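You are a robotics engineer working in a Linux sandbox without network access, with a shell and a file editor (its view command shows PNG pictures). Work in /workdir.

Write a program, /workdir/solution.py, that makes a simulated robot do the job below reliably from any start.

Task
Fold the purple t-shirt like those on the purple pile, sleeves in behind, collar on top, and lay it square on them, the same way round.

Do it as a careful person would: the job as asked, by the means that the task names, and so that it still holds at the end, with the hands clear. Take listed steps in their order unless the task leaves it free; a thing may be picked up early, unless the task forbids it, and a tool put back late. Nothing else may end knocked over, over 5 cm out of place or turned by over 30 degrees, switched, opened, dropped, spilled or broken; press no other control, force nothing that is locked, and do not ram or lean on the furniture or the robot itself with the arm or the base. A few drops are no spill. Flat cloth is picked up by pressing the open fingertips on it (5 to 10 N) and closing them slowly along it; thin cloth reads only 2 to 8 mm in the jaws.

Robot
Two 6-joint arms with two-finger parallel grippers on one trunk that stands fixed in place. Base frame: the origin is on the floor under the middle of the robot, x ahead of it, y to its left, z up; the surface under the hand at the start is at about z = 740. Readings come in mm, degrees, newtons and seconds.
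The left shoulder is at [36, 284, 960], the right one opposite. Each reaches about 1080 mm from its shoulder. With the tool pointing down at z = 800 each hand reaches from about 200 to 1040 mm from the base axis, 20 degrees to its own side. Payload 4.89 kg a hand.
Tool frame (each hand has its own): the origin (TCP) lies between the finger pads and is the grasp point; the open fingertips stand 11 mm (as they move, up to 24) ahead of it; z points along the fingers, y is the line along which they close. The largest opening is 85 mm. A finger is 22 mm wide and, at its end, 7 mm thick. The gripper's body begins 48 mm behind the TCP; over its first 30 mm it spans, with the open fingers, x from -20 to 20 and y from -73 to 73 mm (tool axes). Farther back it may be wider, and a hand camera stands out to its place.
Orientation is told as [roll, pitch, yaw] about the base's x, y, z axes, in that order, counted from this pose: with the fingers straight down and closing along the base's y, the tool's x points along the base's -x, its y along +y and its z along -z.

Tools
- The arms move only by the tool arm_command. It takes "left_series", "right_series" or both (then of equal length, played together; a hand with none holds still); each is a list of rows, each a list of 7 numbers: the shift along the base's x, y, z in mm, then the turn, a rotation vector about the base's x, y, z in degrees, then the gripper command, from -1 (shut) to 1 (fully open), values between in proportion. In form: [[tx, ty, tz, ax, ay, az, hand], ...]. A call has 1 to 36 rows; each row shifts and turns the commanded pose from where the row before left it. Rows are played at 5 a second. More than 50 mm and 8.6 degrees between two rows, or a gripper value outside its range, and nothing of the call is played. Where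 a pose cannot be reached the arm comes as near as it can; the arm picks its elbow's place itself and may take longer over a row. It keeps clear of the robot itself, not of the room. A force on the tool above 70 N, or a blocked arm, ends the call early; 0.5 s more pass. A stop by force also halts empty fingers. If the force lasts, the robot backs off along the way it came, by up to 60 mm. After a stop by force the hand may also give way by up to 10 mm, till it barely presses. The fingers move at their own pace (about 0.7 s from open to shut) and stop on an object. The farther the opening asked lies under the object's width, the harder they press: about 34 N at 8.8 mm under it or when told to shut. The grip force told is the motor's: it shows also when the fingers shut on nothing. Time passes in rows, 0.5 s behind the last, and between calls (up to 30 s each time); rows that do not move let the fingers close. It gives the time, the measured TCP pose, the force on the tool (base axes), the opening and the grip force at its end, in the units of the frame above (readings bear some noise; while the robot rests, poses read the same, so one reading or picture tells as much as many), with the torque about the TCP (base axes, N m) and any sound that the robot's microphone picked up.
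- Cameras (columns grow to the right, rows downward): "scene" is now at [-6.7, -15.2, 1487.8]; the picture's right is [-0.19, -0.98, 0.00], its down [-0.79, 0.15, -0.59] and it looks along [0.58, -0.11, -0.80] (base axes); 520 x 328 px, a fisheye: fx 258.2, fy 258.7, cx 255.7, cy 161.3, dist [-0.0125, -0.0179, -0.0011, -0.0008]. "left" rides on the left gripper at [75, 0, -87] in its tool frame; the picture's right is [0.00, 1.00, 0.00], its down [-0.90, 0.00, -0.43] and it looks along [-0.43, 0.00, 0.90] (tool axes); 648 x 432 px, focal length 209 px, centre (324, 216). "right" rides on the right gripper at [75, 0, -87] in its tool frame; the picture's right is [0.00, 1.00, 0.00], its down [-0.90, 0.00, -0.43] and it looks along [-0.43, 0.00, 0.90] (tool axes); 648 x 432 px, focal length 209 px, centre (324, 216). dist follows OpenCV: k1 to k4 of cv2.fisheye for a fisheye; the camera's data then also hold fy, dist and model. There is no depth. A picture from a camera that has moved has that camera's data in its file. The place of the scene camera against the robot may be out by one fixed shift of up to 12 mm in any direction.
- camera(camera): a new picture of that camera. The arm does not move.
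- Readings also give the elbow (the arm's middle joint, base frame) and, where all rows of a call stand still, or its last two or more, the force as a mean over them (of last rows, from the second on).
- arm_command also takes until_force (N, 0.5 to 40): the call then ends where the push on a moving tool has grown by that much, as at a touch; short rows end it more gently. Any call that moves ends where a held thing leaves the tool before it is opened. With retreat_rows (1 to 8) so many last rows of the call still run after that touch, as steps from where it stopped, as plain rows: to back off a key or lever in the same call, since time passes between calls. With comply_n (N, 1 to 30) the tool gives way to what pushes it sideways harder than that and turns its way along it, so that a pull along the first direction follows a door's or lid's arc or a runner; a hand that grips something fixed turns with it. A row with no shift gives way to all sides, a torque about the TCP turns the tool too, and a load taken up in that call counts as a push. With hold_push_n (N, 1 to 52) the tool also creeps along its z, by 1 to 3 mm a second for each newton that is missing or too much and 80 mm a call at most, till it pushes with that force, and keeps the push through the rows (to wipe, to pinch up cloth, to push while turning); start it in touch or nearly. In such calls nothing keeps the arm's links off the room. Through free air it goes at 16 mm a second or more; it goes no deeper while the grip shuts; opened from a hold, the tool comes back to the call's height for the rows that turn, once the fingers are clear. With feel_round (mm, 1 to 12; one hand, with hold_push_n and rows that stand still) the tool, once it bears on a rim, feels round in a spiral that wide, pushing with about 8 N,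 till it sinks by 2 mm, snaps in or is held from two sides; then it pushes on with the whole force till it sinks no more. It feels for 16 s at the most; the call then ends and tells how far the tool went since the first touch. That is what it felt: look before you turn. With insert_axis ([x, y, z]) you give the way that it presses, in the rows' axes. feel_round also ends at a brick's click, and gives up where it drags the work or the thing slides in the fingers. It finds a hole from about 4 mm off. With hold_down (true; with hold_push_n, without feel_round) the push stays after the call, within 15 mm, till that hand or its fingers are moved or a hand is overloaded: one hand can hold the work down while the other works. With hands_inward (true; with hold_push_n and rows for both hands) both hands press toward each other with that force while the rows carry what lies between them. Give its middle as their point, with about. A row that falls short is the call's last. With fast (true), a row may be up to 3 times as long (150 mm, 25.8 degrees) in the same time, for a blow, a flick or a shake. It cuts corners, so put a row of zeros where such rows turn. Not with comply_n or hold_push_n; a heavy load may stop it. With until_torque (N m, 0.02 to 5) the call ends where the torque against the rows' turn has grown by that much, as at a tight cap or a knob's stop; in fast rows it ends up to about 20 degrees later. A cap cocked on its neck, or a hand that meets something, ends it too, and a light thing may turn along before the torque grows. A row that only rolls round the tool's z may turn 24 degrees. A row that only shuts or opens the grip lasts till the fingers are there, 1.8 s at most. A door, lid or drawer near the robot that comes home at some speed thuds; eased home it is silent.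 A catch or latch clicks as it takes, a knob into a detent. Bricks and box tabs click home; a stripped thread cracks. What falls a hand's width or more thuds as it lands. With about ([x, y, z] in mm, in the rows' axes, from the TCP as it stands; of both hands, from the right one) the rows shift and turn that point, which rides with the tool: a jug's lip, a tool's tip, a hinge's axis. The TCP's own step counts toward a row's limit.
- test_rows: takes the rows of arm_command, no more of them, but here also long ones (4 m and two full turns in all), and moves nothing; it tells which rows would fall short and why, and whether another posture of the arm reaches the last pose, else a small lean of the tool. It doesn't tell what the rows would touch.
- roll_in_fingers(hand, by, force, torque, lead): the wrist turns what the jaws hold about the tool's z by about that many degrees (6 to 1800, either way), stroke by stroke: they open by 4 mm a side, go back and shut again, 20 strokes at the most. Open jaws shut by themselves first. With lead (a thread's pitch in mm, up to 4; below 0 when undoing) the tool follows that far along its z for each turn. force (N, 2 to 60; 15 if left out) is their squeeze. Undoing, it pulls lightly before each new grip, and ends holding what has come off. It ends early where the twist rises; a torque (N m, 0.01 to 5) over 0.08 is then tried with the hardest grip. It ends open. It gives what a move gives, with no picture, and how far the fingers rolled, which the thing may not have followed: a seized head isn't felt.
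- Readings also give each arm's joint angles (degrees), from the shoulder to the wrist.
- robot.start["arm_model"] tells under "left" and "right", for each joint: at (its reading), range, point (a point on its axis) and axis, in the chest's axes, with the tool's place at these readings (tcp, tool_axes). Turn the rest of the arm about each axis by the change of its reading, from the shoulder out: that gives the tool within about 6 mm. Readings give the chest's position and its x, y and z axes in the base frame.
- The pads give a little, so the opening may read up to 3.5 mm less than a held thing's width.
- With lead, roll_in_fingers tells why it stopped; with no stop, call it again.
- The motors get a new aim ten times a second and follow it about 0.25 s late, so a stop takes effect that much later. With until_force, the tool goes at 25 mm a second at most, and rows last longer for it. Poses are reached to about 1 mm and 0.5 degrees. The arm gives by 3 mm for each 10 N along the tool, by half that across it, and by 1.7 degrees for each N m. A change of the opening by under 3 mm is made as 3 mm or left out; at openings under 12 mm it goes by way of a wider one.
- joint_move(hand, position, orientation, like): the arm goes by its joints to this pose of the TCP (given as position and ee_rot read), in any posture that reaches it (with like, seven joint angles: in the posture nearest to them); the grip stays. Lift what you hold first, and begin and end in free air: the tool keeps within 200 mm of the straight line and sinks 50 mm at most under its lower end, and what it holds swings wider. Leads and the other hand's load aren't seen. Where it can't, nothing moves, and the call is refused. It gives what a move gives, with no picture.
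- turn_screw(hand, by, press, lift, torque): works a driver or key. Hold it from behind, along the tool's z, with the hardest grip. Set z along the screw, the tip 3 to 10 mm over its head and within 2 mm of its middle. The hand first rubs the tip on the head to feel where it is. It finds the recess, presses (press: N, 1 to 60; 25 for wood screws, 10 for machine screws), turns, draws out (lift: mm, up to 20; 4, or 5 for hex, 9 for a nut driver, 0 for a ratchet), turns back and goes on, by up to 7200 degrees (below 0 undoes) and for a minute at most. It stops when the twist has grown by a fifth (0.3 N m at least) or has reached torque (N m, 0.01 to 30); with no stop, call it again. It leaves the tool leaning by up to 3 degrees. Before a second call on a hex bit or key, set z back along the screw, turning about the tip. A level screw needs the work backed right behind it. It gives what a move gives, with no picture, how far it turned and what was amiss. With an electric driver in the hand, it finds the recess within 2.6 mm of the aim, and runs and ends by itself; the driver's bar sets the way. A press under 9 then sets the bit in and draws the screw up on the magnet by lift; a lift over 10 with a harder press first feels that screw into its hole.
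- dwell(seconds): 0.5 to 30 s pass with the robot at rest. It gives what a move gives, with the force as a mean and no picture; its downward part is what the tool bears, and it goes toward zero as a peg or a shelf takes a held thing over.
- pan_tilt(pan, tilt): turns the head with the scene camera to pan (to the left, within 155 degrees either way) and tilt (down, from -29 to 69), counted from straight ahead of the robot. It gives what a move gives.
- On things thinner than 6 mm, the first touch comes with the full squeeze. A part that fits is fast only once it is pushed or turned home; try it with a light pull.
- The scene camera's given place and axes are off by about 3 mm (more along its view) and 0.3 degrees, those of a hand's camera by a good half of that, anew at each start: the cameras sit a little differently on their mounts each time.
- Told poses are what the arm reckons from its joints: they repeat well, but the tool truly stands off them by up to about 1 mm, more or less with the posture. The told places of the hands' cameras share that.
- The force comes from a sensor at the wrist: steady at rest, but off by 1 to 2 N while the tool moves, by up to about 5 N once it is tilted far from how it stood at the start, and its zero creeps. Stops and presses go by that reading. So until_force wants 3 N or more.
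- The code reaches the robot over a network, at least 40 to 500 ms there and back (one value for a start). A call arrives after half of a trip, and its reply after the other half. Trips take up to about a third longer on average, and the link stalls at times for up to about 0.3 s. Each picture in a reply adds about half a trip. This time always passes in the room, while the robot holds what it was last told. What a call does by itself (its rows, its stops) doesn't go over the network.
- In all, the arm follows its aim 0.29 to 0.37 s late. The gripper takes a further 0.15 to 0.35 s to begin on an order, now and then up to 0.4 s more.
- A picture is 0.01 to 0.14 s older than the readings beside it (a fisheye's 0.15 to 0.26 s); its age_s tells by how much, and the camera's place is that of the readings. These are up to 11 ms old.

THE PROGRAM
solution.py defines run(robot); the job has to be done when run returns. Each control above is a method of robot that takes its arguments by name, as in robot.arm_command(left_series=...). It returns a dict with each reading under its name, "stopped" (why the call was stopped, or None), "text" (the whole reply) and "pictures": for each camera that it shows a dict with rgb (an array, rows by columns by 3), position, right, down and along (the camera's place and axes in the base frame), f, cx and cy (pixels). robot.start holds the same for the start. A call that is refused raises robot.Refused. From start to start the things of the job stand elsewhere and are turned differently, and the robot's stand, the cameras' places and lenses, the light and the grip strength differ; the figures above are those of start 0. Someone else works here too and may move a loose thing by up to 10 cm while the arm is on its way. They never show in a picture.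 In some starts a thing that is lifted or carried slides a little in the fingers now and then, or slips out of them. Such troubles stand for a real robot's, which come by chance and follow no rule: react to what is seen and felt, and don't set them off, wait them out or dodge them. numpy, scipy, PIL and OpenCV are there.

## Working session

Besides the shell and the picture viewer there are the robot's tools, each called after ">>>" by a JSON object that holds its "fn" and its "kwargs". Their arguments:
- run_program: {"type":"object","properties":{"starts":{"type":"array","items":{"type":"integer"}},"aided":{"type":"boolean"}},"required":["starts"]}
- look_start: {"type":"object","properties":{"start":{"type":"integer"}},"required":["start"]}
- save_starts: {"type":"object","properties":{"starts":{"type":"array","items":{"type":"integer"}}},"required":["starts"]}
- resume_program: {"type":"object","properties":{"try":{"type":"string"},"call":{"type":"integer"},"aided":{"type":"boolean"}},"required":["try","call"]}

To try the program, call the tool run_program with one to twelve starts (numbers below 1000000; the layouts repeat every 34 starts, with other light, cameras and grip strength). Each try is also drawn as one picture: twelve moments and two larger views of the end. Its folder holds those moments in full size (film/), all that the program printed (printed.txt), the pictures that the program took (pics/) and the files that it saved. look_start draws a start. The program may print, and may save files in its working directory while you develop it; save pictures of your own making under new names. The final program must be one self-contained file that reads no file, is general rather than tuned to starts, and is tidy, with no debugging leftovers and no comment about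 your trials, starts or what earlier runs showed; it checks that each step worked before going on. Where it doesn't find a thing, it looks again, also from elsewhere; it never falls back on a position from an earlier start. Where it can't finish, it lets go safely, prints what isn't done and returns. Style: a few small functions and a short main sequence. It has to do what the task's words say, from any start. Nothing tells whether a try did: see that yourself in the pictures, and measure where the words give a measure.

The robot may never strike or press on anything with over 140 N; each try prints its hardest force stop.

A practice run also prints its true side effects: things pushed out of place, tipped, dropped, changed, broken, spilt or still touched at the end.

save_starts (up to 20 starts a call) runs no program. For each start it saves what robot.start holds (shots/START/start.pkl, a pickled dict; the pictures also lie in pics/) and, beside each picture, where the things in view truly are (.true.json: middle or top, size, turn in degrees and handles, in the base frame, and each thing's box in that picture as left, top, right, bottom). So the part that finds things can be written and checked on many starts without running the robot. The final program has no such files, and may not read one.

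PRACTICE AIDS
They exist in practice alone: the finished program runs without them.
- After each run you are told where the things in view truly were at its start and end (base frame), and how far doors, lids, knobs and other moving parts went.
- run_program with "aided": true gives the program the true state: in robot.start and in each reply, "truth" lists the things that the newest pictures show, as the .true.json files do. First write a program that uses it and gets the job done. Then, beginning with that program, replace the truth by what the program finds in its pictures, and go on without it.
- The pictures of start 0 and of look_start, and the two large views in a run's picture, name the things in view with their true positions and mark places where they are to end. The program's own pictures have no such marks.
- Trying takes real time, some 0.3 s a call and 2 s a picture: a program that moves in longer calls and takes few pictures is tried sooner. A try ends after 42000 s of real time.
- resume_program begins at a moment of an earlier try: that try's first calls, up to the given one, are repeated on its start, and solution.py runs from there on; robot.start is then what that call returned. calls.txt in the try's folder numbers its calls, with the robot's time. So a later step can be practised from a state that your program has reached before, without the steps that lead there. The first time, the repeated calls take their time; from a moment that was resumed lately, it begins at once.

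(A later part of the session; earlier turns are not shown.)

```bash
cd /workdir; cat src/h_fold.py src/i_main.py dev/tail.py
```

```text
# ---------------------------------------------------------------- folding

def side_grips(sight, frame, side, leeway):
    """The pinches at the shoulder's and the hem's end of a side's fold line; None if that side is not ready."""
    neck_part, hem_part = stretch((430, -30), (500, 125), side), stretch((-5, 60), (130, 180), side)
    neck, hem = sight.settle(frame, NECK, 20), sight.settle(frame, hem_part, 5)
    line = FOLD_LINE * side
    shoulder = neck.place((sight.edge(neck, 0, line) - 17, line))
    corner = hem.place((-sight.edge(hem, 180, -line), line))
    faults = np.array([(1 - sight.follows(neck, neck_part)) / 0.35, (1 - sight.follows(hem, hem_part)) / 0.4,
                       np.linalg.norm(neck.own(corner) - (0, line)) / 35, abs(neck.own(sight.chest.place(MOON))[1]) / 22,
                       sight.creases(Box(frame.place((280, 65 * side)), frame.heading, 200, 130)) / 0.05,
                       sight.creases(Box(frame.place((250, 0)), frame.heading, 260, 240)) / 0.2])
    say("side", side, faults.round(2))
    if faults.max() < leeway:
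        return faults.mean(), (Grip(shoulder, neck.axes()[1], 28), scoop(corner, hem.axes()[0], 40))
    return None


def fold_line(bench, sight, frame, leeway):
    """The side that is best fit for folding, and the hands' grips on it, the shoulder's first; None if neither is."""
    found = []
    for side in (1, -1) if sight.chest and sight.area > 115000 else ():
        ready = side_grips(sight, frame, side, leeway)
        for hands in (HANDS, HANDS[::-1]) if ready else ():
            grips = dict(zip(hands, ready[1]))
            awkward = pair_strain(grips["left"].spot, grips["right"].spot) + bench.drawback(hands[0], [side])
            if awkward < TOO_AWKWARD:
                found.append((awkward + 10 * ready[0], side, grips))
    return min(found, key=lambda entry: entry[0])[1:] if found else None


def fold_first_side(arms, bench, side, grips):
    """Hangs the shirt from a fold line and lays it face down, so that the side beyond the line ends up on top."""
    least, place = bench.plans[next(iter(grips)), side]
    say("plan", least, place, side, list(grips))
    length = np.linalg.norm(np.subtract(*(grip.spot for grip in grips.values()))) - V["slack1"]
    path = [({hand: place.place((a, b * side)) for hand, a in zip(grips, (16 + length, 16))}, height, lean)
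            for b, height, lean in ((270, 420, 0), (270, 420, 0), (265, 355, 0), (-35, 65, 0.6), (-FOLD_LINE, 12, 1))]
    turn = swing(*(path[0][0][hand] for hand in HANDS)) - swing(*(grips[hand].spot for hand in HANDS))
    pinch(arms, grips, turn=turn)
    say("hem reads", arms.reply[list(grips)[1] + "_opening"])
    carry(arms, arms.to(arms.spots(), 150),
          *(arms.to(spots, height, turn, 35 * lean * side * place.axes()[1]) for spots, height, lean in path), step=42)
    release(arms, HANDS, 24)
    return place


def crease_of(sight, place, side):
    """The first side's crease, from the hem's end on."""
    own = place.own(sight.outline)
    edge = own[(own[:, 0] > 40) & (own[:, 0] < 400) & (own[:, 1] * side < -30)]
    if len(edge) < 30:
        raise Trouble("the shirt does not lie as it was laid")
    slope, offset = np.polyfit(*edge.T, 1)
    say("crease", round(slope, 3), round(offset), "bent", np.std(edge[:, 1] - slope * edge[:, 0]).round(1))
    if np.std(edge[:, 1] - slope * edge[:, 0]) > 9:
        raise Trouble("the first side is not folded straight")
    crease = Box(place.place((0, offset)), place.heading + bearing((1, slope)))
    return crease._replace(centre=crease.place((-np.median([sight.edge(crease, 180, -b * side) for b in (60, 110, 160)]), 0)))


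def fold_second_side(arms, bench, place, side):
    """Takes the open side by the sleeve and at the hem and turns it over on to the back."""
    sight = look(arms, bench, place.place((230, 50 * side)))
    crease = crease_of(sight, place, side)
    neck = sight.settle(crease._replace(centre=crease.place((0, FOLD_LINE * side))), stretch((430, -80), (500, 130), side), 50)
    middle = crease.own(neck.place(NAPE))[1] * side
    hem = -sight.edge(crease, 180, -230 * side)
    seam = sight.edge(crease, 90 * side, -(hem + 22) * side)
    tip = sight.nearest(neck.place((390, 330 * side)))
    say("second: middle", middle.round(), "neck", crease.own(neck.place(NAPE)).round(), round(sight.follows(neck, NECK), 2), "seam", round(seam), "hem", round(hem), "tip", neck.own(tip).round())
    if (abs(middle - FOLD_LINE) > V["first_tol"] or abs(seam - FOLD_LINE - HEM_CORNER[1]) > 1.7 * V["first_tol"]
            or abs(hem) > 1.3 * V["first_tol"] or np.linalg.norm(neck.own(tip) * (1, side) - SLEEVE_TIP) > 80):
        raise Trouble("the open side does not lie flat")
    width = np.clip(2 * middle, *V["width"])
    line = crease._replace(centre=crease.place((0, width * side)))
    grips = [sight.grip(tip, 34), scoop(crease.place((hem + 22, seam * side)), -side * crease.axes()[1], 30)]
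    starts = line.own([grip.spot for grip in grips])
    ends = line.own([neck.place((346, 227 * side)), grips[1].spot + 15 * grips[1].inward]) * (1, -1) + np.outer(V["back2"], (0, side))
    hands = min((HANDS, HANDS[::-1]), key=lambda order: sum(pair_strain(*line.place(own)[::SIDE[order[0]]]) for own in (starts, ends)))
    say("grips", hands, starts.round().ravel(), ends.round().ravel())
    pinch(arms, dict(zip(hands, grips)))
    radii = np.abs(ends[:, 1]) + 10
    carry(arms, *(arms.to(dict(zip(hands, line.place(starts + (ends - starts) * part))), 10 + rise * radii, 0, V["tilt2"] * lean * side * line.axes()[1])
                  for part, rise, lean in ((0.12, 0.6, 0), (0.48, 0.9, 0.3), (0.85, 0.6, 0.7), (1, 0.2, 1), (1, 0.03, 1))), step=25)
    release(arms, HANDS, 24)
    return crease._replace(centre=crease.place((0, width / 2 * side)))


def fold_in_half(arms, bench, place):
    """Takes the strip by its shoulders and turns them over on to the hem; gives where the packet lies."""
    sight = look(arms, bench, place.place((230, 0)), 8)
    box = sight.box(place.heading, 455, 205)
    widths = [sight.edge(box, 90, -a) + sight.edge(box, -90, a) for a in (-200, -100, 0, 100, 170)]
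    say("strip", box, "out", box.outside(sight.outline).max().round(), "off", place.own(box.centre), "widths", np.round(widths))
    if abs(box.length - 460) > 40 or np.abs(np.subtract(widths, 207)).max() > V["strip_tol"]:
        raise Trouble("the sides are not folded straight")
    strip = Box(box.place((-box.length / 2, 0)), box.heading)
    offsets = {hand: -SIDE[hand] * CORNER for hand in HANDS}
    slide = min(SLIDES, key=lambda slide: bench.halving(lambda *own: strip.place(own), slide))
    shoulders = {hand: sight.edge(strip, 0, b) for hand, b in offsets.items()}
    say("slide", slide, bench.halving(lambda *own: strip.place(own), slide), shoulders)
    pinch(arms, {hand: scoop(strip.place((shoulders[hand] - V["in3"], b)), -strip.axes()[0], 38, V["dip3"]) for hand, b in offsets.items()}, 10, 9)
    carry(arms, *(arms.to({hand: strip.place((shoulders[hand] + a, b)) for hand, b in offsets.items()}, height)
                  for a, height in ((-28, 70), (slide - 33, 75), (slide - 98, 155), (slide - 220, 180))), step=32)
    hem = hem_of(arms, bench, Box(strip.place((slide, 0)), strip.heading))
    carry(arms, *(arms.to({hand: hem.place((V["land3"] + 455 - shoulders[hand] + a, b)) for hand, b in offsets.items()}, height, 0, V["tilt3"] * lean * hem.axes()[0])
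                  for a, height, lean in ((70, 140, 0.4), (15, 70, 0.8), (0, 20, 1))), step=28)
    release(arms, HANDS, 24)
    return Box(hem.place((115, 0)), hem.heading + 180)


def hem_of(arms, bench, expected):
    """The middle of the strip's hem, as the hands' cameras see it while they hold the other end."""
    sight = sight_of([arms.picture(hand) for hand in HANDS], bench, expected.centre, 8)
    if sight:
        end = -np.mean([sight.edge(expected, 180, b) for b in (-65, 0, 65)])
        own = expected.own(sight.points)
        crosswise = own[(own[:, 0] > end + 15) & (own[:, 0] < end + 80), 1]
        say("hem", end, np.percentile(crosswise, (1, 99)) if len(crosswise) else None)
        if abs(end) < 60 and len(crosswise):
            return expected._replace(centre=expected.place((end, np.percentile(crosswise, (1, 99)).mean())))
    return expected


def measure_pile(arms, bench):
    """The pile from straight above, with the right hand's camera."""
    arms.move({"right": overhead("right", bench.pile.centre + (0, 30), 250)})
    bench.pile = find_pile(arms.picture("right"), bench.pile.centre, 150) or bench.pile
    say("pile", bench.pile)
    return bench.pile


def faults_of(sight, box):
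    """How a folded shirt falls short of filling the box like those on the pile; nothing if it does not."""
    if not sight.chest:
        return ["its print is not on top"]
    moon = box.own(sight.chest.place(MOON))
    out, creases, turn = box.outside(sight.outline).max(), sight.creases(Box(box.place((-25, 0)), box.heading, 150, 170)), wrap(sight.chest.heading - box.heading)
    say("faults: moon", moon.round(), "turn", round(turn), "out", round(out), "creases", round(creases, 3))
    checks = {"its collar is not in the middle": abs(moon[0] + 57) > 28 or abs(moon[1]) > 24, "it lies askew": abs(turn) > 14,
              "a part sticks out": out > 15, "it is not smooth": creases > 0.15}
    return [fault for fault, found in checks.items() if found]


def lay_on_pile(arms, bench, place):
    """Looks the packet over, and takes it to the pile if it is fit for it."""
    sight = look(arms, bench, place.centre, 14)
    packet = sight.box(place.heading, *PACKET_SIZE)
    faults = faults_of(sight, packet)
    say("packet", packet, faults)
    if np.abs(np.subtract(packet[2:], PACKET_SIZE)).max() > V["packet_tol"] or not sight.chest:
        raise Trouble("the shirt is not folded square")
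    move_packet(arms, sight, packet, 0, measure_pile(arms, bench))


def move_packet(arms, sight, packet, level, pile):
    """Takes the packet by all the layers at its two upper corners and lays it on the pile, its fold first."""
    opening = V["open4"]
    corners = {hand: np.array([sight.edge(packet, 0, SIDE[hand] * CORNER), SIDE[hand] * CORNER]) for hand in HANDS}
    say("corners", corners)
    turn = wrap(pile.heading - packet.heading)
    pinch(arms, {hand: scoop(packet.place(own), -packet.axes()[0], opening, V["dip4"]) for hand, own in corners.items()}, level + 14, 10)
    held = {hand: own - (opening - 4, 0) for hand, own in corners.items()}
    depth = packet.length - opening + 4
    carry(arms, *(arms.to({hand: packet.place(own - (part * depth, 0)) for hand, own in held.items()}, level + rise * depth)
                  for part, rise in ((0.15, 0.65), (0.7, 1.1), (0.85, 1.55))), step=30)
    stops = [arms.to({hand: pile.place(own + (V["land4"] - part * depth, 0)) for hand, own in held.items()}, PILE_HEIGHT + 16 + rise * depth,
                     turn, -V["tilt4"] * lean * pile.axes()[0])
             for part, rise, lean in ((1.08, 1.3, 0), (1.08, 1.3, 0), (1.05, 0.95, 0), (0.7, 0.8, 0), (0.3, 0.45, 0.5), (0.08, 0.18, 1), (0, 0, 1))]
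    carry(arms, stops[0], step=35)
    arms.picture("scene")
    carry(arms, *stops[1:], step=25)
    release(arms, HANDS, V["rel4"])


def faults_on_pile(arms, bench):
    sight = sight_of(pictures_from_above(arms, bench.pile.centre), bench, bench.pile.centre, PILE_HEIGHT + 12, on_pile=True)
    return faults_of(sight, Box(bench.pile.centre, bench.pile.heading, *np.add(PACKET_SIZE, 10))) if sight else ["it is not there"]


def take_off_pile(arms, bench):
    """Picks the shirt off the pile by its middle, to begin again; gives where it then lies."""
    hand = min(HANDS, key=lambda hand: strain(hand, bench.pile.centre))
    stand_back(arms, [other for other in HANDS if other != hand])
    pinch(arms, {hand: Grip(bench.pile.centre, bench.pile.axes()[0])}, PILE_HEIGHT + 25, 5)
    return lay_strip(arms, bench, hand)


# ---------------------------------------------------------------- the job

def persist(step, arms, *arguments):
    """Does a step, looking and pinching anew if a pinch catches nothing."""
    for _ in range(2):
        try:
            return step(arms, *arguments)
        except Missed:
            say("missed")
            V["in3"] += 7
            release(arms, HANDS)
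    return step(arms, *arguments)


def do_job(arms, bench):
    centre = locate(arms, bench)
    for attempt in range(V["tries"]):
        sight = look(arms, bench, centre)
        frame, centre = sight.fit(), sight.centre
        say("LOOK", attempt, "area", sight.area, "print", sight.print_area, "support", round(sight.support(frame)), frame)
        line = fold_line(bench, sight, frame, np.interp(attempt, V["relax"], [1, 1.6]))
        if late(V['cap'] + 900 * bool(line)):
            break
        try:
            if not line:
                centre = spread_once(arms, bench, sight, frame)
                continue
            place = fold_first_side(arms, bench, *line)
            place = persist(fold_second_side, arms, bench, place, line[0])
            V["in3"] = 0
            place = persist(fold_in_half, arms, bench, place)
            persist(lay_on_pile, arms, bench, place)
            faults = faults_on_pile(arms, bench)
            say("END", faults)
            extra(arms, bench)
            if faults and V["redo"] and not late(V['cap']):
                centre = take_off_pile(arms, bench)
                continue
            stand_back(arms, HANDS)
            return
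        except Trouble as trouble:
            say("TROUBLE", trouble)
            let_go(arms, bench)
    raise GiveUp("the shirt could not be folded")


def run(robot):
    arms = Arms(robot)
    try:
        do_job(arms, survey(arms))
    except GiveUp as reason:
        print("Not done:", reason)


import os, time
V = dict(cap=1500, shoulder=(448, 112), open_s=30, tries=9, relax=[2, 4], slack1=6, first_tol=24, width=(196, 210), back2=(10, 4), tilt2=30, strip_tol=45, in3=0, dip3=0, land3=40, tilt3=25, packet_tol=50, open4=60, dip4=0, land4=0, tilt4=20, rel4=30, redo=0)
T0 = [None]
def late(limit): return T0[0] is not None and time.time() - T0[0] > limit
OUT = [None]
def say(*a):
    if OUT[0]: print('==', *a, file=OUT[0], flush=True)
class Log:
    def __init__(s,r):
        s.r=r; s.start=r.start; s.Refused=r.Refused; s.t0=time.time(); s.n=0; s.last=None; s.note(r.start,'start')
    def note(s,o,tag):
        T=[t for t in o.get('truth') or [] if t['name']=='purple t-shirt']; P=[t for t in o.get('truth') or [] if t['name'].startswith('folded')]
        f=lambda v:' '.join('%.0f'%x for x in v); p=lambda *a:print(*a,file=OUT[0],flush=True)
        if 'clock' not in o: p('#%d %s'%(s.n,tag)); return o
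        p('#%d %s t=%.1f real=%.0f'%(s.n,tag,o['clock'],time.time()-s.t0),*['%s(%s|%s|F %s|o %.1f)'%(h[0],f(o[h+'_position']),f(o[h+'_ee_rot']),f(o[h+'_contact_force']),o[h+'_opening']) for h in HANDS],(o['stopped'] or '')[:120])
        for line in o.get('text','').split('\n'):
            if 'short' in line or 'could not' in line or 'sound' in line: p('     !',line[:200])
        if T:
            t=' '.join(['     T',' | '.join(f(c) for c in T[0].get('own_corners',[])),'N',f(T[0].get('neck',[])),str({k:v for k,v in T[0].items() if k not in('name','own_corners','neck','box','corners','centre')})])
            if t!=s.last: p(t)
            s.last=t
        if P and tag.startswith(('start','camera s')): p('     P',[(q['centre'],q['yaw']+90) for q in P])
        return o
    def __getattr__(s,k):
        def call(**kw):
            s.n+=1
            return s.note(getattr(s.r,k)(**kw),k[:6]+' '+(kw.get('camera') or ''))
        return call
run_plain = run
def extra(arms,bench):
    for k in range(2):
        if V['redo'] or not V.get('relay'): return
        sight = sight_of(pictures_from_above(arms, bench.pile.centre), bench, bench.pile.centre, PILE_HEIGHT + 12, on_pile=True)
        if not sight or not sight.chest: return
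        V.update(open4={54:66,66:44,44:54}[V['open4']],tilt4={20:0,0:-20,-20:20}[V['tilt4']]); say('RELAY',V['open4'],V['tilt4'])
        try: move_packet(arms,sight,sight.box(bench.pile.heading,*PACKET_SIZE),PILE_HEIGHT,bench.pile)
        except Trouble as t: say('TROUBLE',t); release(arms,HANDS); return
        say('END',faults_on_pile(arms,bench))
def variants(sid): pass
def run(robot):
    OUT[0] = open('log.txt', 'w'); np.set_printoptions(suppress=True, precision=1, linewidth=200, legacy='1.25'); T0[0] = time.time()
    variants(os.getcwd()); say(V)
    run_plain(Log(robot))
```

```bash
cd /workdir; cat src/b_see.py src/c_shirt.py; tail -5 runs/013_start24/calls.txt; sed -n 38,48p runs/013_start24/calls.txt | cut -c1-200
```

```text
# ---------------------------------------------------------------- pictures

def project(picture, points):
    """Pixels of base-frame points; those out of view land far outside the picture."""
    axes = np.array([picture["right"], picture["down"], picture["along"]], np.float32)
    x, y, z = np.moveaxis((points - np.asarray(picture["position"], np.float32)) @ axes.T, -1, 0)
    if picture.get("model") == "fisheye":
        radius = np.hypot(x, y) + 1e-6
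        angle = np.arctan2(radius, z)
        scale = angle * np.polyval([*picture["dist"][::-1], 1.0], angle ** 2) / radius
        scale = np.where(angle < 1.0, scale, 1e4)
    else:
        scale = np.where(z > 1, 1 / np.maximum(z, 1), 1e4)
    u = picture["cx"] + picture["f"] * x * scale
    v = picture["cy"] + picture.get("fy", picture["f"]) * y * scale
    return np.stack([u - 0.5, v - 0.5], -1).astype(np.float32)


def colours(rgb):
    """Redness, yellowness and brightness as logarithms; the first two hardly change with the light."""
    red, green, blue = np.moveaxis(np.log(rgb.astype(np.float32) + 6), -1, 0)
    return red - green, green - blue, green


def is_purple(rgb):
    redness, yellowness, _ = colours(rgb)
    return (yellowness < -0.13) & (redness > 0.03) & (rgb[..., 2] > 22)


def disc(radius):
    size = 2 * max(1, round(radius)) + 1
    return cv2.getStructuringElement(cv2.MORPH_ELLIPSE, (size, size))


def morph(mask, operation, radius):
    return cv2.morphologyEx(mask.astype(np.uint8), operation, disc(radius)) > 0


def blobs(mask, least):
    """The connected parts of a mask that have at least so many pixels, the largest first."""
    count, labels, stats, _ = cv2.connectedComponentsWithStats(mask.astype(np.uint8))
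    order = sorted(range(1, count), key=lambda i: -stats[i, cv2.CC_STAT_AREA])
    return [labels == i for i in order if stats[i, cv2.CC_STAT_AREA] >= least]


class Grid:
    """A level patch of the base frame as an image: columns run along x, rows along y."""

    def __init__(self, centre, half_size, step):
        self.step = step
        self.origin = np.asarray(centre, float) - half_size
        ticks = np.arange(0, 2 * half_size, step, dtype=np.float32)
        self.points = np.stack(np.meshgrid(ticks, ticks), -1) + self.origin.astype(np.float32)

    def view(self, picture, height):
        """The picture as it falls on the patch at that height; what is out of view is black."""
        level = np.full(self.points.shape[:2] + (1,), height, np.float32)
        pixels = project(picture, np.concatenate([self.points, level], -1))
        return cv2.remap(np.ascontiguousarray(picture["rgb"]), pixels, None, cv2.INTER_LINEAR)

    def pixels(self, points):
        return (np.asarray(points) - self.origin) / self.step

    def outline(self, mask):
        contours, _ = cv2.findContours(mask.astype(np.uint8), cv2.RETR_EXTERNAL, cv2.CHAIN_APPROX_NONE)
        return max(contours, key=len)[:, 0] * self.step + self.origin

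    def area(self, mask):
        return mask.sum() * self.step ** 2


def cloth_masks(rgb, step):
    """All the purple cloth in a top view, and the pale print on it."""
    purple = morph(is_purple(rgb), cv2.MORPH_OPEN, 1)
    if not purple.any():
        return purple, purple
    redness, _, brightness = colours(rgb)
    pale = (redness < np.median(redness[purple]) - 0.2) & (brightness > np.median(brightness[purple]) + 0.4)
    pale = morph(pale & ~purple & morph(purple, cv2.MORPH_CLOSE, 36 / step), cv2.MORPH_OPEN, 1)
    return morph(purple | pale, cv2.MORPH_CLOSE, 1), pale


def find_table(pictures):
    """The table top: the rectangle round all that has the colour of the wood beside the shirts."""
    grid = Grid((900, 100), 1300, 6.0)
    top = np.zeros(grid.points.shape[:2], bool)
    for picture in pictures:
        rgb = cv2.GaussianBlur(grid.view(picture, TABLE_Z), (0, 0), 0.8)
        cloth = morph(is_purple(rgb), cv2.MORPH_OPEN, 3) & (np.linalg.norm(grid.points, axis=-1) < 1200)
        beside = morph(cloth, cv2.MORPH_DILATE, 12) & ~morph(cloth, cv2.MORPH_DILATE, 4) & (rgb[..., 0] > 30)
        if beside.sum() < 200:
            continue
        redness, yellowness, _ = colours(rgb)
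        red, yellow = np.median(redness[beside]), np.median(yellowness[beside])
        wood = (np.abs(redness - red) < 0.09) & (np.abs(yellowness - yellow) < 0.3 * yellow)
        wood = morph(wood, cv2.MORPH_OPEN, 4)
        top |= sum((part for part in blobs(wood, 300) if (part & beside).any()), cloth)
    parts = blobs(morph(top, cv2.MORPH_CLOSE, 4), 3000)
    if not parts:
        return None
    rough = box_round(grid.outline(morph(parts[0], cv2.MORPH_OPEN, 8)))
    ends = []
    for own in rough.own(grid.points[parts[0]]).T:
        counts, edges = np.histogram(own, np.arange(own.min(), own.max() + 12, 12))
        full = np.flatnonzero(counts > 0.45 * np.percentile(counts, 70))
        ends.append((edges[full[0]], edges[full[-1] + 1]))
    return Box(rough.place(np.mean(ends, 1)), rough.heading, *np.ptp(ends, axis=1))


def find_pile(picture, near, radius):
    """The top shirt of the pile, headed towards its collar: a purple rectangle with the print at one end."""
    grid = Grid(near, radius + 200, 3.0 if radius < 300 else 5.0)
    cloth, pale = cloth_masks(grid.view(picture, TABLE_Z + PILE_HEIGHT), grid.step)
    found = []
    for mark in blobs(morph(pale, cv2.MORPH_CLOSE, 20 / grid.step), 2500 / grid.step ** 2):
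        middle = grid.points[mark & pale].mean(0)
        close = np.linalg.norm(grid.points - middle, axis=-1) < 260
        for heading in range(0, 360, 5):
            box = Box(Box(middle, heading).place(np.negative(FOLDED_PRINT)), heading, *FOLDED_SIZE)
            gaps = box.outside(grid.points[close])
            score = cloth[close][gaps < 0].mean() - cloth[close][(gaps > 10) & (gaps < 40)].mean()
            if score > 0.6 and np.linalg.norm(box.centre - near) < radius:
                found.append((score, box, mark))
    if not found:
        return None
    _, box, mark = max(found, key=lambda entry: entry[0])
    outline = grid.outline(max(blobs(cloth, 1), key=lambda part: (part & mark).sum()))
    box = snug(box, outline[np.abs(box.outside(outline)) < 45])
    return box if np.abs(np.subtract(box[2:], FOLDED_SIZE)).max() < 50 else None



# ---------------------------------------------------------------- the shirt's shape

# The flat shirt, from the middle of its hem: along towards the collar, and to the side.
HEM_CORNER, ARMPIT, CUFF, SLEEVE_TIP, SLEEVE_TOP = (0, 166), (272, 167), (263, 208), (356, 260), (403, 197)
SHOULDER, NECK_SIDE, COLLAR_TIP, NAPE = (439, 135), (463, 72), (474, 54), (460, 0)
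HALF_PATTERN = np.array([(0, 0), HEM_CORNER, ARMPIT, CUFF, SLEEVE_TIP, SLEEVE_TOP, SHOULDER, NECK_SIDE, COLLAR_TIP, NAPE], float)
# The print is a crescent: a disc less another, each given by its middle and its radius.
MOON, MOON_RADIUS, BITE, BITE_RADIUS = np.array([300.0, 0.0]), 56.0, np.array([300.0, -26.0]), 45.0
SPACING = 6.0

# A pinch: where, along which line, how far open, and by how many degrees the outer finger is held lower.
Grip = namedtuple("Grip", "spot inward opening dip", defaults=(40.0, 0.0))


def resample(polygon):
    """Evenly spaced points round a polygon, anticlockwise, and the outward normals there."""
    if cv2.contourArea(np.float32(polygon), True) < 0:
        polygon = polygon[::-1]
    closed = np.vstack([polygon, polygon[:1]])
    walked = np.append(0, np.cumsum(np.linalg.norm(np.diff(closed, axis=0), axis=1)))
    points = np.stack([np.interp(np.arange(0, walked[-1], SPACING), walked, c) for c in closed.T], -1)
    return points, across(unit(np.roll(points, 2, 0) - np.roll(points, -2, 0)))


PATTERN, PATTERN_NORMALS = resample(np.vstack([HALF_PATTERN, HALF_PATTERN[-2:0:-1] * (1, -1)]))


def stretch(start, end, side=1):
    """The part of the pattern's edge within a rectangle of its own coordinates."""
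    corners = np.multiply([start, end], (1, side))
    return ((PATTERN >= corners.min(0)) & (PATTERN <= corners.max(0))).all(1)


WHOLE, NECK = stretch((-5, -300), (500, 300)), stretch((430, -130), (500, 130))


def scoop(point, inward, opening, dip=0.0):
    """A pinch with one finger just off the edge, which takes all the layers there."""
    return Grip(point + (opening / 2 - 4) * inward, inward, opening, dip)


def chest_frame(grid, pale):
    """Where the flat shirt would lie, judged by its print alone; None if too little of that shows."""
    parts = blobs(pale, 2000 / grid.step ** 2)
    if not parts:
        return None
    edge = resample(grid.outline(parts[0]))[0]

    def frame_at(x, y, heading):
        return Box(Box(np.array([x, y]), heading).place(-MOON), heading)

    def errors(numbers):
        own = frame_at(*numbers).own(edge)
        return np.maximum(np.linalg.norm(own - MOON, axis=1) - MOON_RADIUS, BITE_RADIUS - np.linalg.norm(own - BITE, axis=1)) + 1

    best = min((least_squares(errors, [*(edge.mean(0) - 20 * along(heading + 90)), heading], loss="cauchy", f_scale=3, max_nfev=25)
                for heading in range(0, 360, 45)), key=lambda result: result.cost)
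    return frame_at(*best.x) if SPACING * np.sum(np.abs(best.fun) < 4) > 200 else None


class Sight:
    """The loose shirt as seen from above."""

    def __init__(self, grid, mask, pale, creased):
        self.points, self.creased = grid.points[mask], creased[mask]
        self.area, self.print_area = grid.area(mask), grid.area(pale & mask)
        self.centre = self.points.mean(0)
        self.chest = chest_frame(grid, pale & mask)
        self.outline, self.normals = resample(ndimage.gaussian_filter1d(grid.outline(mask), 1.5, axis=0, mode="wrap"))
        self.tree = cKDTree(np.hstack([self.outline, 18 * self.normals]))

    def matches(self, frame):
        """For each point of the pattern laid at the frame: how well the outline follows it, and which point does."""
        gap, nearest = self.tree.query(np.hstack([frame.place(PATTERN), 18 * PATTERN_NORMALS @ frame.axes()]))
        return np.exp(-(gap / 11) ** 2), nearest

    def settle(self, frame, part=WHOLE, stiffness=0.5):
        """Nudges that part of the pattern on to the outline that it nearly follows; stiffness holds back its turn."""
        pivot = PATTERN[part].mean(0)
        for softness in (0.12, 0.12, 0.25, 0.25, 0.5, 0.5, 1, 1):
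            quality, nearest = self.matches(frame)
            placed, normals = frame.place(PATTERN), self.normals[nearest]
            levers = np.column_stack([normals, (across(placed - frame.place(pivot)) * normals).sum(1) / 300])
            weighted = levers.T * part * quality ** softness
            errors = ((self.outline[nearest] - placed) * normals).sum(1)
            change = np.linalg.solve(weighted @ levers + np.diag([0.5, 0.5, stiffness]), weighted @ errors)
            heading = frame.heading + np.degrees(change[2] / 300)
            frame = Box(Box(frame.place(pivot) + change[:2], heading).place(-pivot), heading)
        return frame

    def support(self, frame):
        """The length of outline that the pattern explains, less a share for the cloth that lies outside it."""
        quality, _ = self.matches(frame)
        polygon = np.float32(PATTERN[::2])
        stray = np.mean([cv2.pointPolygonTest(polygon, p, True) < -12 for p in frame.own(self.points[::97]).tolist()])
        return SPACING * quality.sum() - stray * self.area / 50

    def fit(self):
        """Where the flat pattern lies, judged by the print and by as much of the outline as shows."""
        if self.chest:
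            turned = (Box(Box(self.chest.place(MOON), self.chest.heading + turn).place(-MOON), self.chest.heading + turn) for turn in (0, -7, 7))
            return max(map(self.settle, turned), key=self.support)
        guesses = []
        for heading in range(0, 360, 5):
            axes = Box(0, heading).axes()
            seen, known = np.nonzero(self.normals @ (PATTERN_NORMALS @ axes).T > 0.96)
            offsets = self.outline[seen] - PATTERN[known] @ axes - self.centre
            votes, *edges = np.histogram2d(*offsets.T, bins=100, range=[(-600, 600)] * 2)
            votes = cv2.GaussianBlur(votes, (0, 0), 0.7)
            row, column = np.unravel_index(votes.argmax(), votes.shape)
            guesses.append((votes.max(), Box(self.centre + (edges[0][row] + 6, edges[1][column] + 6), heading)))
        guesses.sort(key=lambda guess: -guess[0])
        return max((self.settle(frame) for _, frame in guesses[:24]), key=self.support)

    def follows(self, frame, part):
        """The share of that part of the pattern's edge that shows in the outline."""
        return np.mean(self.matches(frame)[0][part] > 0.25)

    def creases(self, box):
        """The share of the cloth within the box that shows creases or edges."""
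        return self.creased[box.outside(self.points) < 0].mean()

    def nearest(self, point):
        return self.outline[np.linalg.norm(self.outline - point, axis=1).argmin()]

    def grip(self, point, opening=40.0):
        """The pinch across the edge at a point of the outline."""
        return scoop(point, unit(self.points[np.linalg.norm(self.points - point, axis=1) < 45].mean(0) - point), opening)

    def edge(self, frame, direction, offset):
        """How far the cloth reaches from the frame's origin in a direction of its own, that far to the left of it."""
        own = Box(frame.centre, frame.heading + direction).own(self.points)
        return own[np.abs(own[:, 1] - offset) < 6, 0].max(initial=-1000)

    def box(self, heading, length, width):
        """The rectangle of a folded shirt that should have about this heading and size."""
        return snug(Box(self.centre, heading, length, width), self.outline)


def crease_mask(rgb, plain):
    """Where the plain cloth in a top view is clearly lighter or darker than close by."""
    brightness = np.log(rgb.astype(np.float32).mean(-1) + 6)
    inner = morph(plain, cv2.MORPH_ERODE, 3).astype(np.float32)
    fine, coarse = (cv2.GaussianBlur(brightness * inner, (0, 0), blur) / (cv2.GaussianBlur(inner, (0, 0), blur) + 1e-6) for blur in (1.2, 4))
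    return (np.abs(fine - coarse) > 0.035) & (inner > 0)


def sight_of(pictures, bench, centre, thickness, on_pile=False):
    """Joins hand-camera pictures into one view of the loose shirt; None if it is in none of them."""
    grid = Grid(centre, 560, 2.5)
    level = np.dstack([grid.points, np.full(grid.points.shape[:2], TABLE_Z + thickness, np.float32)])
    nearest = np.full(level.shape[:2], np.inf)
    cloth, pale, creased = np.zeros((3,) + nearest.shape, bool)
    for picture in pictures:
        column, row = np.moveaxis(project(picture, level), -1, 0)
        clear = (np.abs(column - picture["cx"]) < picture["cx"] - 2) & (row > 1) & (row < picture["cy"] + 22)
        eye = np.asarray(picture["position"])
        over_pile = eye[:2] + (grid.points - eye[:2]) * (1 - PILE_HEIGHT / (eye[2] - TABLE_Z))
        clear &= on_pile | (np.minimum(bench.pile.outside(over_pile), bench.pile.outside(grid.points)) > 28)
        distance = np.where(clear, np.linalg.norm(grid.points - eye[:2], axis=-1), np.inf)
        better = distance < nearest
        rgb = grid.view(picture, TABLE_Z + thickness)
        masks = cloth_masks(rgb, grid.step)
        for merged, mask in zip((cloth, pale, creased), (*masks, crease_mask(rgb, is_purple(rgb) & masks[0] & ~masks[1]))):
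            merged[better] = mask[better]
        nearest = np.minimum(nearest, distance)
    parts = blobs(cloth & (bench.table.outside(grid.points) < 25), 8000 / grid.step ** 2)
    return Sight(grid, ndimage.binary_fill_holes(parts[0]), pale, creased) if parts else None
39 96.8 s arm_command
40 99.2 s arm_command
41 99.4 s camera
42 99.7 s camera
43 100.0 s camera
38 95.3 s arm_command
39 96.8 s arm_command
40 99.2 s arm_command
41 99.4 s camera
42 99.7 s camera
43 100.0 s camera
```

>>> {"fn": "resume_program", "kwargs": {"try": "013_start24", "call": 43, "aided": true}}

```text
start 24: the program ran to its end; ended at 228 s after 52 calls; force stops 0; side effects: none; picture: runs/015_start24/film.png
truly, at the start (base frame, mm): purple t-shirt middle [511.0, -109.0, 766.0], its own corners (two of the hem, then the upper outer ends) [[424.0, -58.0, 742.0], [537.0, -180.0, 742.0], [556.0, -160.0, 756.0], [492.0, -33.0, 741.0]], the middle of its top edge [616.0, -178.0, 748.0], 20% lying open; folded purple t-shirt middle [534.0, -361.0, 771.0], turned -92.0 degrees; folded purple t-shirt middle [543.0, -360.0, 750.0], turned -95.0 degrees
truly, at the end (base frame, mm): purple t-shirt middle [515.0, -365.0, 794.0], its own corners (two of the hem, then the upper outer ends) [[617.0, -335.0, 788.0], [615.0, -439.0, 796.0], [509.0, -342.0, 788.0], [537.0, -417.0, 791.0]], the middle of its top edge [640.0, -381.0, 783.0], 27% lying open; folded purple t-shirt middle [534.0, -361.0, 771.0], turned -92.0 degrees
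```

```bash
cd /workdir; ls runs/015_start24 runs/015_start24/pics; cut -c1-260 runs/015_start24/log.txt
```

```text
runs/015_start24:
calls.txt
film
film.png
log.txt
pics
printed.txt
solution.py

runs/015_start24/pics:
059_scene.json
059_scene.png
061_scene.json
061_scene.png
062_scene.json
062_scene.png
064_left.json
064_left.png
065_right.json
065_right.png
066_scene.json
066_scene.png
078_left.json
078_left.png
079_right.json
079_right.png
080_scene.json
080_scene.png
089_left.json
089_left.png
090_right.json
090_right.png
091_scene.json
091_scene.png
096_left.json
096_left.png
097_right.json
097_right.png
103_left.json
103_left.png
104_right.json
104_right.png
105_scene.json
105_scene.png
107_right.json
107_right.png
113_scene.json
113_scene.png
118_left.json
118_left.png
119_right.json
119_right.png
== {'cap': 1500, 'shoulder': (448, 112), 'open_s': 30, 'tries': 9, 'relax': [2, 4], 'slack1': 6, 'first_tol': 24, 'width': (196, 210), 'back2': (10, 4), 'tilt2': 30, 'strip_tol': 45, 'in3': 0, 'dip3': 0, 'land3': 40, 'tilt3': 25, 'packet_tol': 50, 'open4': 60,
#0 start t=100.0 real=0 l(563 190 1192|0 -0 -90|F -0 0 0|o 85.0) r(562 -70 1192|-0 0 90|F -0 0 -0|o 85.0) 
     T 356 216 743 | 361 -106 748 | 710 -102 741 | 681 206 751 N 826 53 742 {'top_z': 775.0, 'lies_open': 0.83}
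#1 pan_ti  t=101.3 real=3 l(563 190 1192|0 -0 -90|F 0 0 0|o 85.0) r(562 -70 1192|-0 0 90|F -0 0 -1|o 85.0) 
#2 camera scene
#3 camera scene
#4 arm_co  t=107.4 real=20 l(587 179 1193|0 0 -90|F 1 1 -0|o 85.0) r(586 -81 1192|0 0 90|F -0 -0 -0|o 85.0) 
#5 camera left
#6 camera right
#7 camera scene
== LOOK 0 area 150943.75 print 4768.75 support 1041 Box(centre=array([359.1,  52. ]), heading=360.69930872565976, length=0, width=0)
== side 1 [0.  0.  0.2 0.  0.5 0. ]
== side -1 [0.2 0.  0.2 0.  0.1 0. ]
== plan 0.2343034409854552 Box(centre=array([783., 210.]), heading=200, length=0, width=0) 1 ['right', 'left']
#8 arm_co  t=115.0 real=44 l(373 155 770|-0 -0 91|F 0 1 0|o 40.6) r(788 157 771|-0 -6 1|F -1 0 0|o 28.5) 
#9 arm_co  t=121.5 real=218 l(374 154 766|-0 -0 91|F 2 1 8|o 3.1) r(788 158 767|-0 -6 1|F -1 -0 7|o 3.5) 
     T 347 208 742 | 360 -108 748 | 711 -102 741 | 682 206 750 N 824 65 742 {'top_z': 773.0, 'lies_open': 0.83}
== hem reads 3.1
#10 arm_co  t=130.6 real=464 l(788 140 929|6 -18 -70|F -0 -0 -0|o 2.7) r(404 -2 927|11 -7 -127|F 0 0 1|o 3.1) 
     T 820 98 894 | 853 68 743 | 536 -140 741 | 481 -10 762 N 383 -32 810 {'top_z': 929.0, 'lies_open': 0.43}
#11 arm_co  t=132.8 real=531 l(728 312 770|-0 -35 -69|F 0 -4 4|o 2.7) r(342 171 767|23 -27 -114|F 2 -0 8|o 3.1) 
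     T 764 262 751 | 840 100 744 | 532 -125 742 | 454 56 754 N 346 68 743 {'top_z': 776.0, 'lies_open': 0.74}
#12 arm_co  t=136.3 real=627 l(727 313 770|-0 -35 -69|F 1 -2 0|o 24.2) r(342 172 769|24 -27 -114|F 1 0 6|o 24.6) 
     T 761 262 747 | 840 101 744 | 532 -125 742 | 454 56 754 N 346 68 743 {'top_z': 769.0, 'lies_open': 0.74}
#13 arm_co  t=138.3 real=646 l(725 319 880|-0 0 -69|F 0 0 0|o 24.2) r(338 178 879|-0 0 -106|F -1 0 -0|o 24.2) 
     T 761 262 747 | 840 101 744 | 532 -125 742 | 454 56 754 N 346 68 743 {'top_z': 768.0, 'lies_open': 0.74}
#14 arm_co  t=144.3 real=657 l(584 214 1193|-0 0 -90|F 0 0 0|o 85.0) r(584 -46 1191|-0 -0 90|F -0 -0 -1|o 85.0) 
#15 camera left
#16 camera right
#17 camera scene
== crease -0.013 -116 bent 1.0
== second: middle 101.0 neck [460. 101.] 0.87 seam 248 hem -9 tip [358. 246.]
== grips ('right', 'left') [351. 132.  13.  34.] [ 344. -115.   13.  -15.]
#18 arm_co  t=149.7 real=684 l(816 93 770|-0 0 -161|F 1 0 1|o 30.4) r(530 -110 770|0 0 0|F 0 -0 0|o 33.9) 
     T 761 262 747 | 840 101 744 | 533 -125 741 | 454 56 754 N 346 68 743 {'top_z': 768.0, 'lies_open': 0.74}
#19 arm_co  t=156.2 real=922 l(817 94 766|-0 0 -161|F 1 0 7|o 2.7) r(530 -109 766|0 -0 0|F 1 2 6|o 4.3) 
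     T 769 248 747 | 832 96 741 | 531 -110 740 | 458 50 754 N 349 63 742 {'top_z': 765.0, 'lies_open': 0.72}
#20 arm_co  t=160.4 real=1040 l(796 150 768|30 0 -161|F 0 -2 3|o 2.7) r(451 134 770|-29 -9 3|F 2 1 6|o 4.3) 
     T 768 248 747 | 815 138 748 | 456 120 747 | 458 53 755 N 349 63 743 {'top_z': 776.0, 'lies_open': 0.53}
#21 arm_co  t=162.1 real=1093 l(796 150 767|30 0 -161|F 1 -1 3|o 25.0) r(451 135 770|-29 -9 3|F 1 1 6|o 25.0) 
     T 768 248 747 | 814 140 755 | 459 121 761 | 457 55 753 N 347 67 742 {'top_z': 771.0, 'lies_open': 0.53}
#22 arm_co  t=164.2 real=1138 l(794 155 880|-0 -0 -161|F 0 0 0|o 24.2) r(449 140 883|-0 -0 0|F -1 1 -0|o 24.6) 
     T 768 248 747 | 811 151 757 | 457 137 770 | 457 55 753 N 347 67 742 {'top_z': 770.0, 'lies_open': 0.53}
#23 arm_co  t=167.5 real=1146 l(566 281 1191|0 -0 -90|F 0 -0 0|o 84.6) r(567 20 1192|0 -0 90|F -1 -0 -0|o 85.0) 
#24 camera left
#25 camera right
#26 camera scene
== strip Box(centre=array([567.6, 148.3]), heading=198.00070164074367, length=464.84666736085325, width=195.18490006355424) out 13.0 off [229.9   1.5] widths [206. 200. 199. 195. 192.]
== slide 0 0.13665909140700183 {'left': 455.23944254600116, 'right': 462.7790578029546}
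#27 arm_co  t=172.0 real=1167 l(344 162 775|-0 0 -72|F 1 0 0|o 38.2) r(388 4 773|-0 0 108|F 0 -0 1|o 37.8) 
#28 arm_co  t=176.0 real=1310 l(346 162 768|0 0 -72|F 2 1 8|o 4.3) r(389 4 768|-0 0 108|F 0 1 9|o 3.9) 
     T 758 245 747 | 801 145 758 | 444 134 769 | 445 51 753 N 352 70 747 {'top_z': 770.0, 'lies_open': 0.51}
#29 arm_co  t=179.3 real=1425 l(539 225 938|-0 0 -72|F 0 -1 -0|o 4.3) r(582 65 937|0 0 108|F -0 0 -1|o 3.9) 
     T 757 244 747 | 799 144 757 | 592 183 817 | 589 104 845 N 546 133 915 {'top_z': 935.0, 'lies_open': 0.31}
#30 camera left
#31 camera right
== hem 10.52064156497921 [-103.1   99.2]
#32 arm_co  t=183.7 real=1532 l(724 288 781|-25 -0 -72|F 1 -1 1|o 4.3) r(774 130 783|2 -3 108|F -0 -0 2|o 3.9) 
     T 759 244 747 | 798 147 758 | 677 214 749 | 713 146 750 N 731 194 767 {'top_z': 783.0, 'lies_open': 0.26}
#33 arm_co  t=185.3 real=1572 l(724 287 780|-25 -0 -72|F 1 -1 0|o 24.6) r(774 130 782|2 -3 108|F -0 -0 0|o 24.2) 
     T 758 244 747 | 798 149 759 | 676 213 748 | 713 146 752 N 728 192 768 {'top_z': 791.0, 'lies_open': 0.26}
#34 arm_co  t=187.2 real=1607 l(729 289 894|0 -0 -72|F -0 -0 -0|o 24.6) r(774 130 897|-2 -0 108|F -0 -0 -0|o 24.2) 
     T 758 244 747 | 799 147 757 | 676 213 749 | 714 145 752 N 747 199 761 {'top_z': 789.0, 'lies_open': 0.26}
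#35 arm_co  t=189.4 real=1613 l(669 313 1191|-0 0 -90|F 0 0 0|o 85.0) r(668 52 1193|-2 -1 90|F -0 0 -0|o 85.0) 
#36 camera left
#37 camera right
#38 camera scene
== faults: moon [-47.   4.] turn 3 out 6 creases 0.044
== packet Box(centre=array([674.3, 183.7]), heading=380.1560674261348, length=214.3101687898641, width=203.17472691349005) []
#39 arm_co  t=193.8 real=1624 l(669 313 1191|-0 0 -90|F 0 0 -0|o 85.0) r(531 -334 1012|0 0 90|F -0 1 -0|o 85.0) 
#40 camera right
== pile Box(centre=array([ 536. , -359.5]), heading=356.4177048245162, length=211.28687943383943, width=193.67149802554616)
== corners {'left': array([104.6,  82. ]), 'right': array([113., -82.])}
#41 arm_co  t=198.5 real=1644 l(720 288 778|0 0 -70|F 0 0 1|o 60.5) r(784 137 777|0 -1 83|F -0 0 -0|o 60.5) 
     T 758 244 747 | 799 147 757 | 676 213 749 | 714 145 752 N 747 199 762 {'top_z': 789.0, 'lies_open': 0.27}
#42 arm_co  t=204.9 real=1852 l(720 288 772|0 -0 -70|F 0 -2 10|o 7.4) r(784 138 771|0 -1 83|F -3 2 10|o 6.6) 
     T 769 251 749 | 789 153 757 | 695 217 749 | 735 145 750 N 754 197 763 {'top_z': 794.0, 'lies_open': 0.24}
#43 arm_co  t=208.0 real=1950 l(565 232 1001|0 0 -70|F 1 -1 -0|o 6.2) r(630 79 1001|0 -0 83|F -1 1 -1|o 6.2) 
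     T 613 196 976 | 635 94 987 | 592 178 901 | 610 100 930 N 597 136 993 {'top_z': 1024.0, 'lies_open': 0.1}
#44 arm_co  t=212.5 real=2086 l(419 -270 1025|-0 0 -94|F -0 0 -0|o 6.2) r(418 -434 1025|-0 0 59|F 0 0 -0|o 5.9) 
     T 449 -322 999 | 428 -423 1010 | 425 -331 920 | 408 -408 949 N 411 -369 1011 {'top_z': 1048.0, 'lies_open': 0.1}
#45 camera scene
#46 arm_co  t=217.5 real=2257 l(593 -280 820|-11 -4 -94|F 0 -1 1|o 6.2) r(596 -445 818|18 9 61|F -1 0 1|o 5.1) 
     T 614 -333 789 | 599 -433 801 | 509 -342 788 | 537 -417 790 N 585 -380 811 {'top_z': 846.0, 'lies_open': 0.24}
#47 arm_co  t=219.2 real=2301 l(595 -280 818|-11 -4 -94|F 0 -0 0|o 29.6) r(596 -445 818|18 9 61|F -0 0 0|o 30.4) 
     T 617 -335 789 | 608 -438 800 | 509 -342 788 | 537 -417 791 N 590 -379 802 {'top_z': 842.0, 'lies_open': 0.25}
#48 arm_co  t=220.8 real=2336 l(596 -279 933|-0 -0 -94|F 0 0 0|o 29.6) r(600 -446 932|0 0 59|F -0 0 -0|o 30.4) 
     T 617 -335 788 | 615 -439 796 | 509 -342 788 | 537 -417 791 N 640 -381 783 {'top_z': 826.0, 'lies_open': 0.27}
#49 arm_co  t=223.0 real=2351 l(533 -228 1192|6 -6 -90|F -0 -0 0|o 84.6) r(536 -489 1192|0 -0 90|F -1 -0 -1|o 85.0) 
     T 617 -335 788 | 615 -439 796 | 509 -342 788 | 537 -417 791 N 640 -381 783 {'top_z': 825.0, 'lies_open': 0.27}
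#50 camera left
#51 camera right
== faults: moon [-59.  -5.] turn 2 out 11 creases 0.043
== END []
#52 arm_co  t=228.2 real=2363 l(441 450 1181|-0 0 0|F -0 0 0|o 84.6) r(440 -450 1182|0 0 -0|F 0 0 -0|o 85.0) 
```

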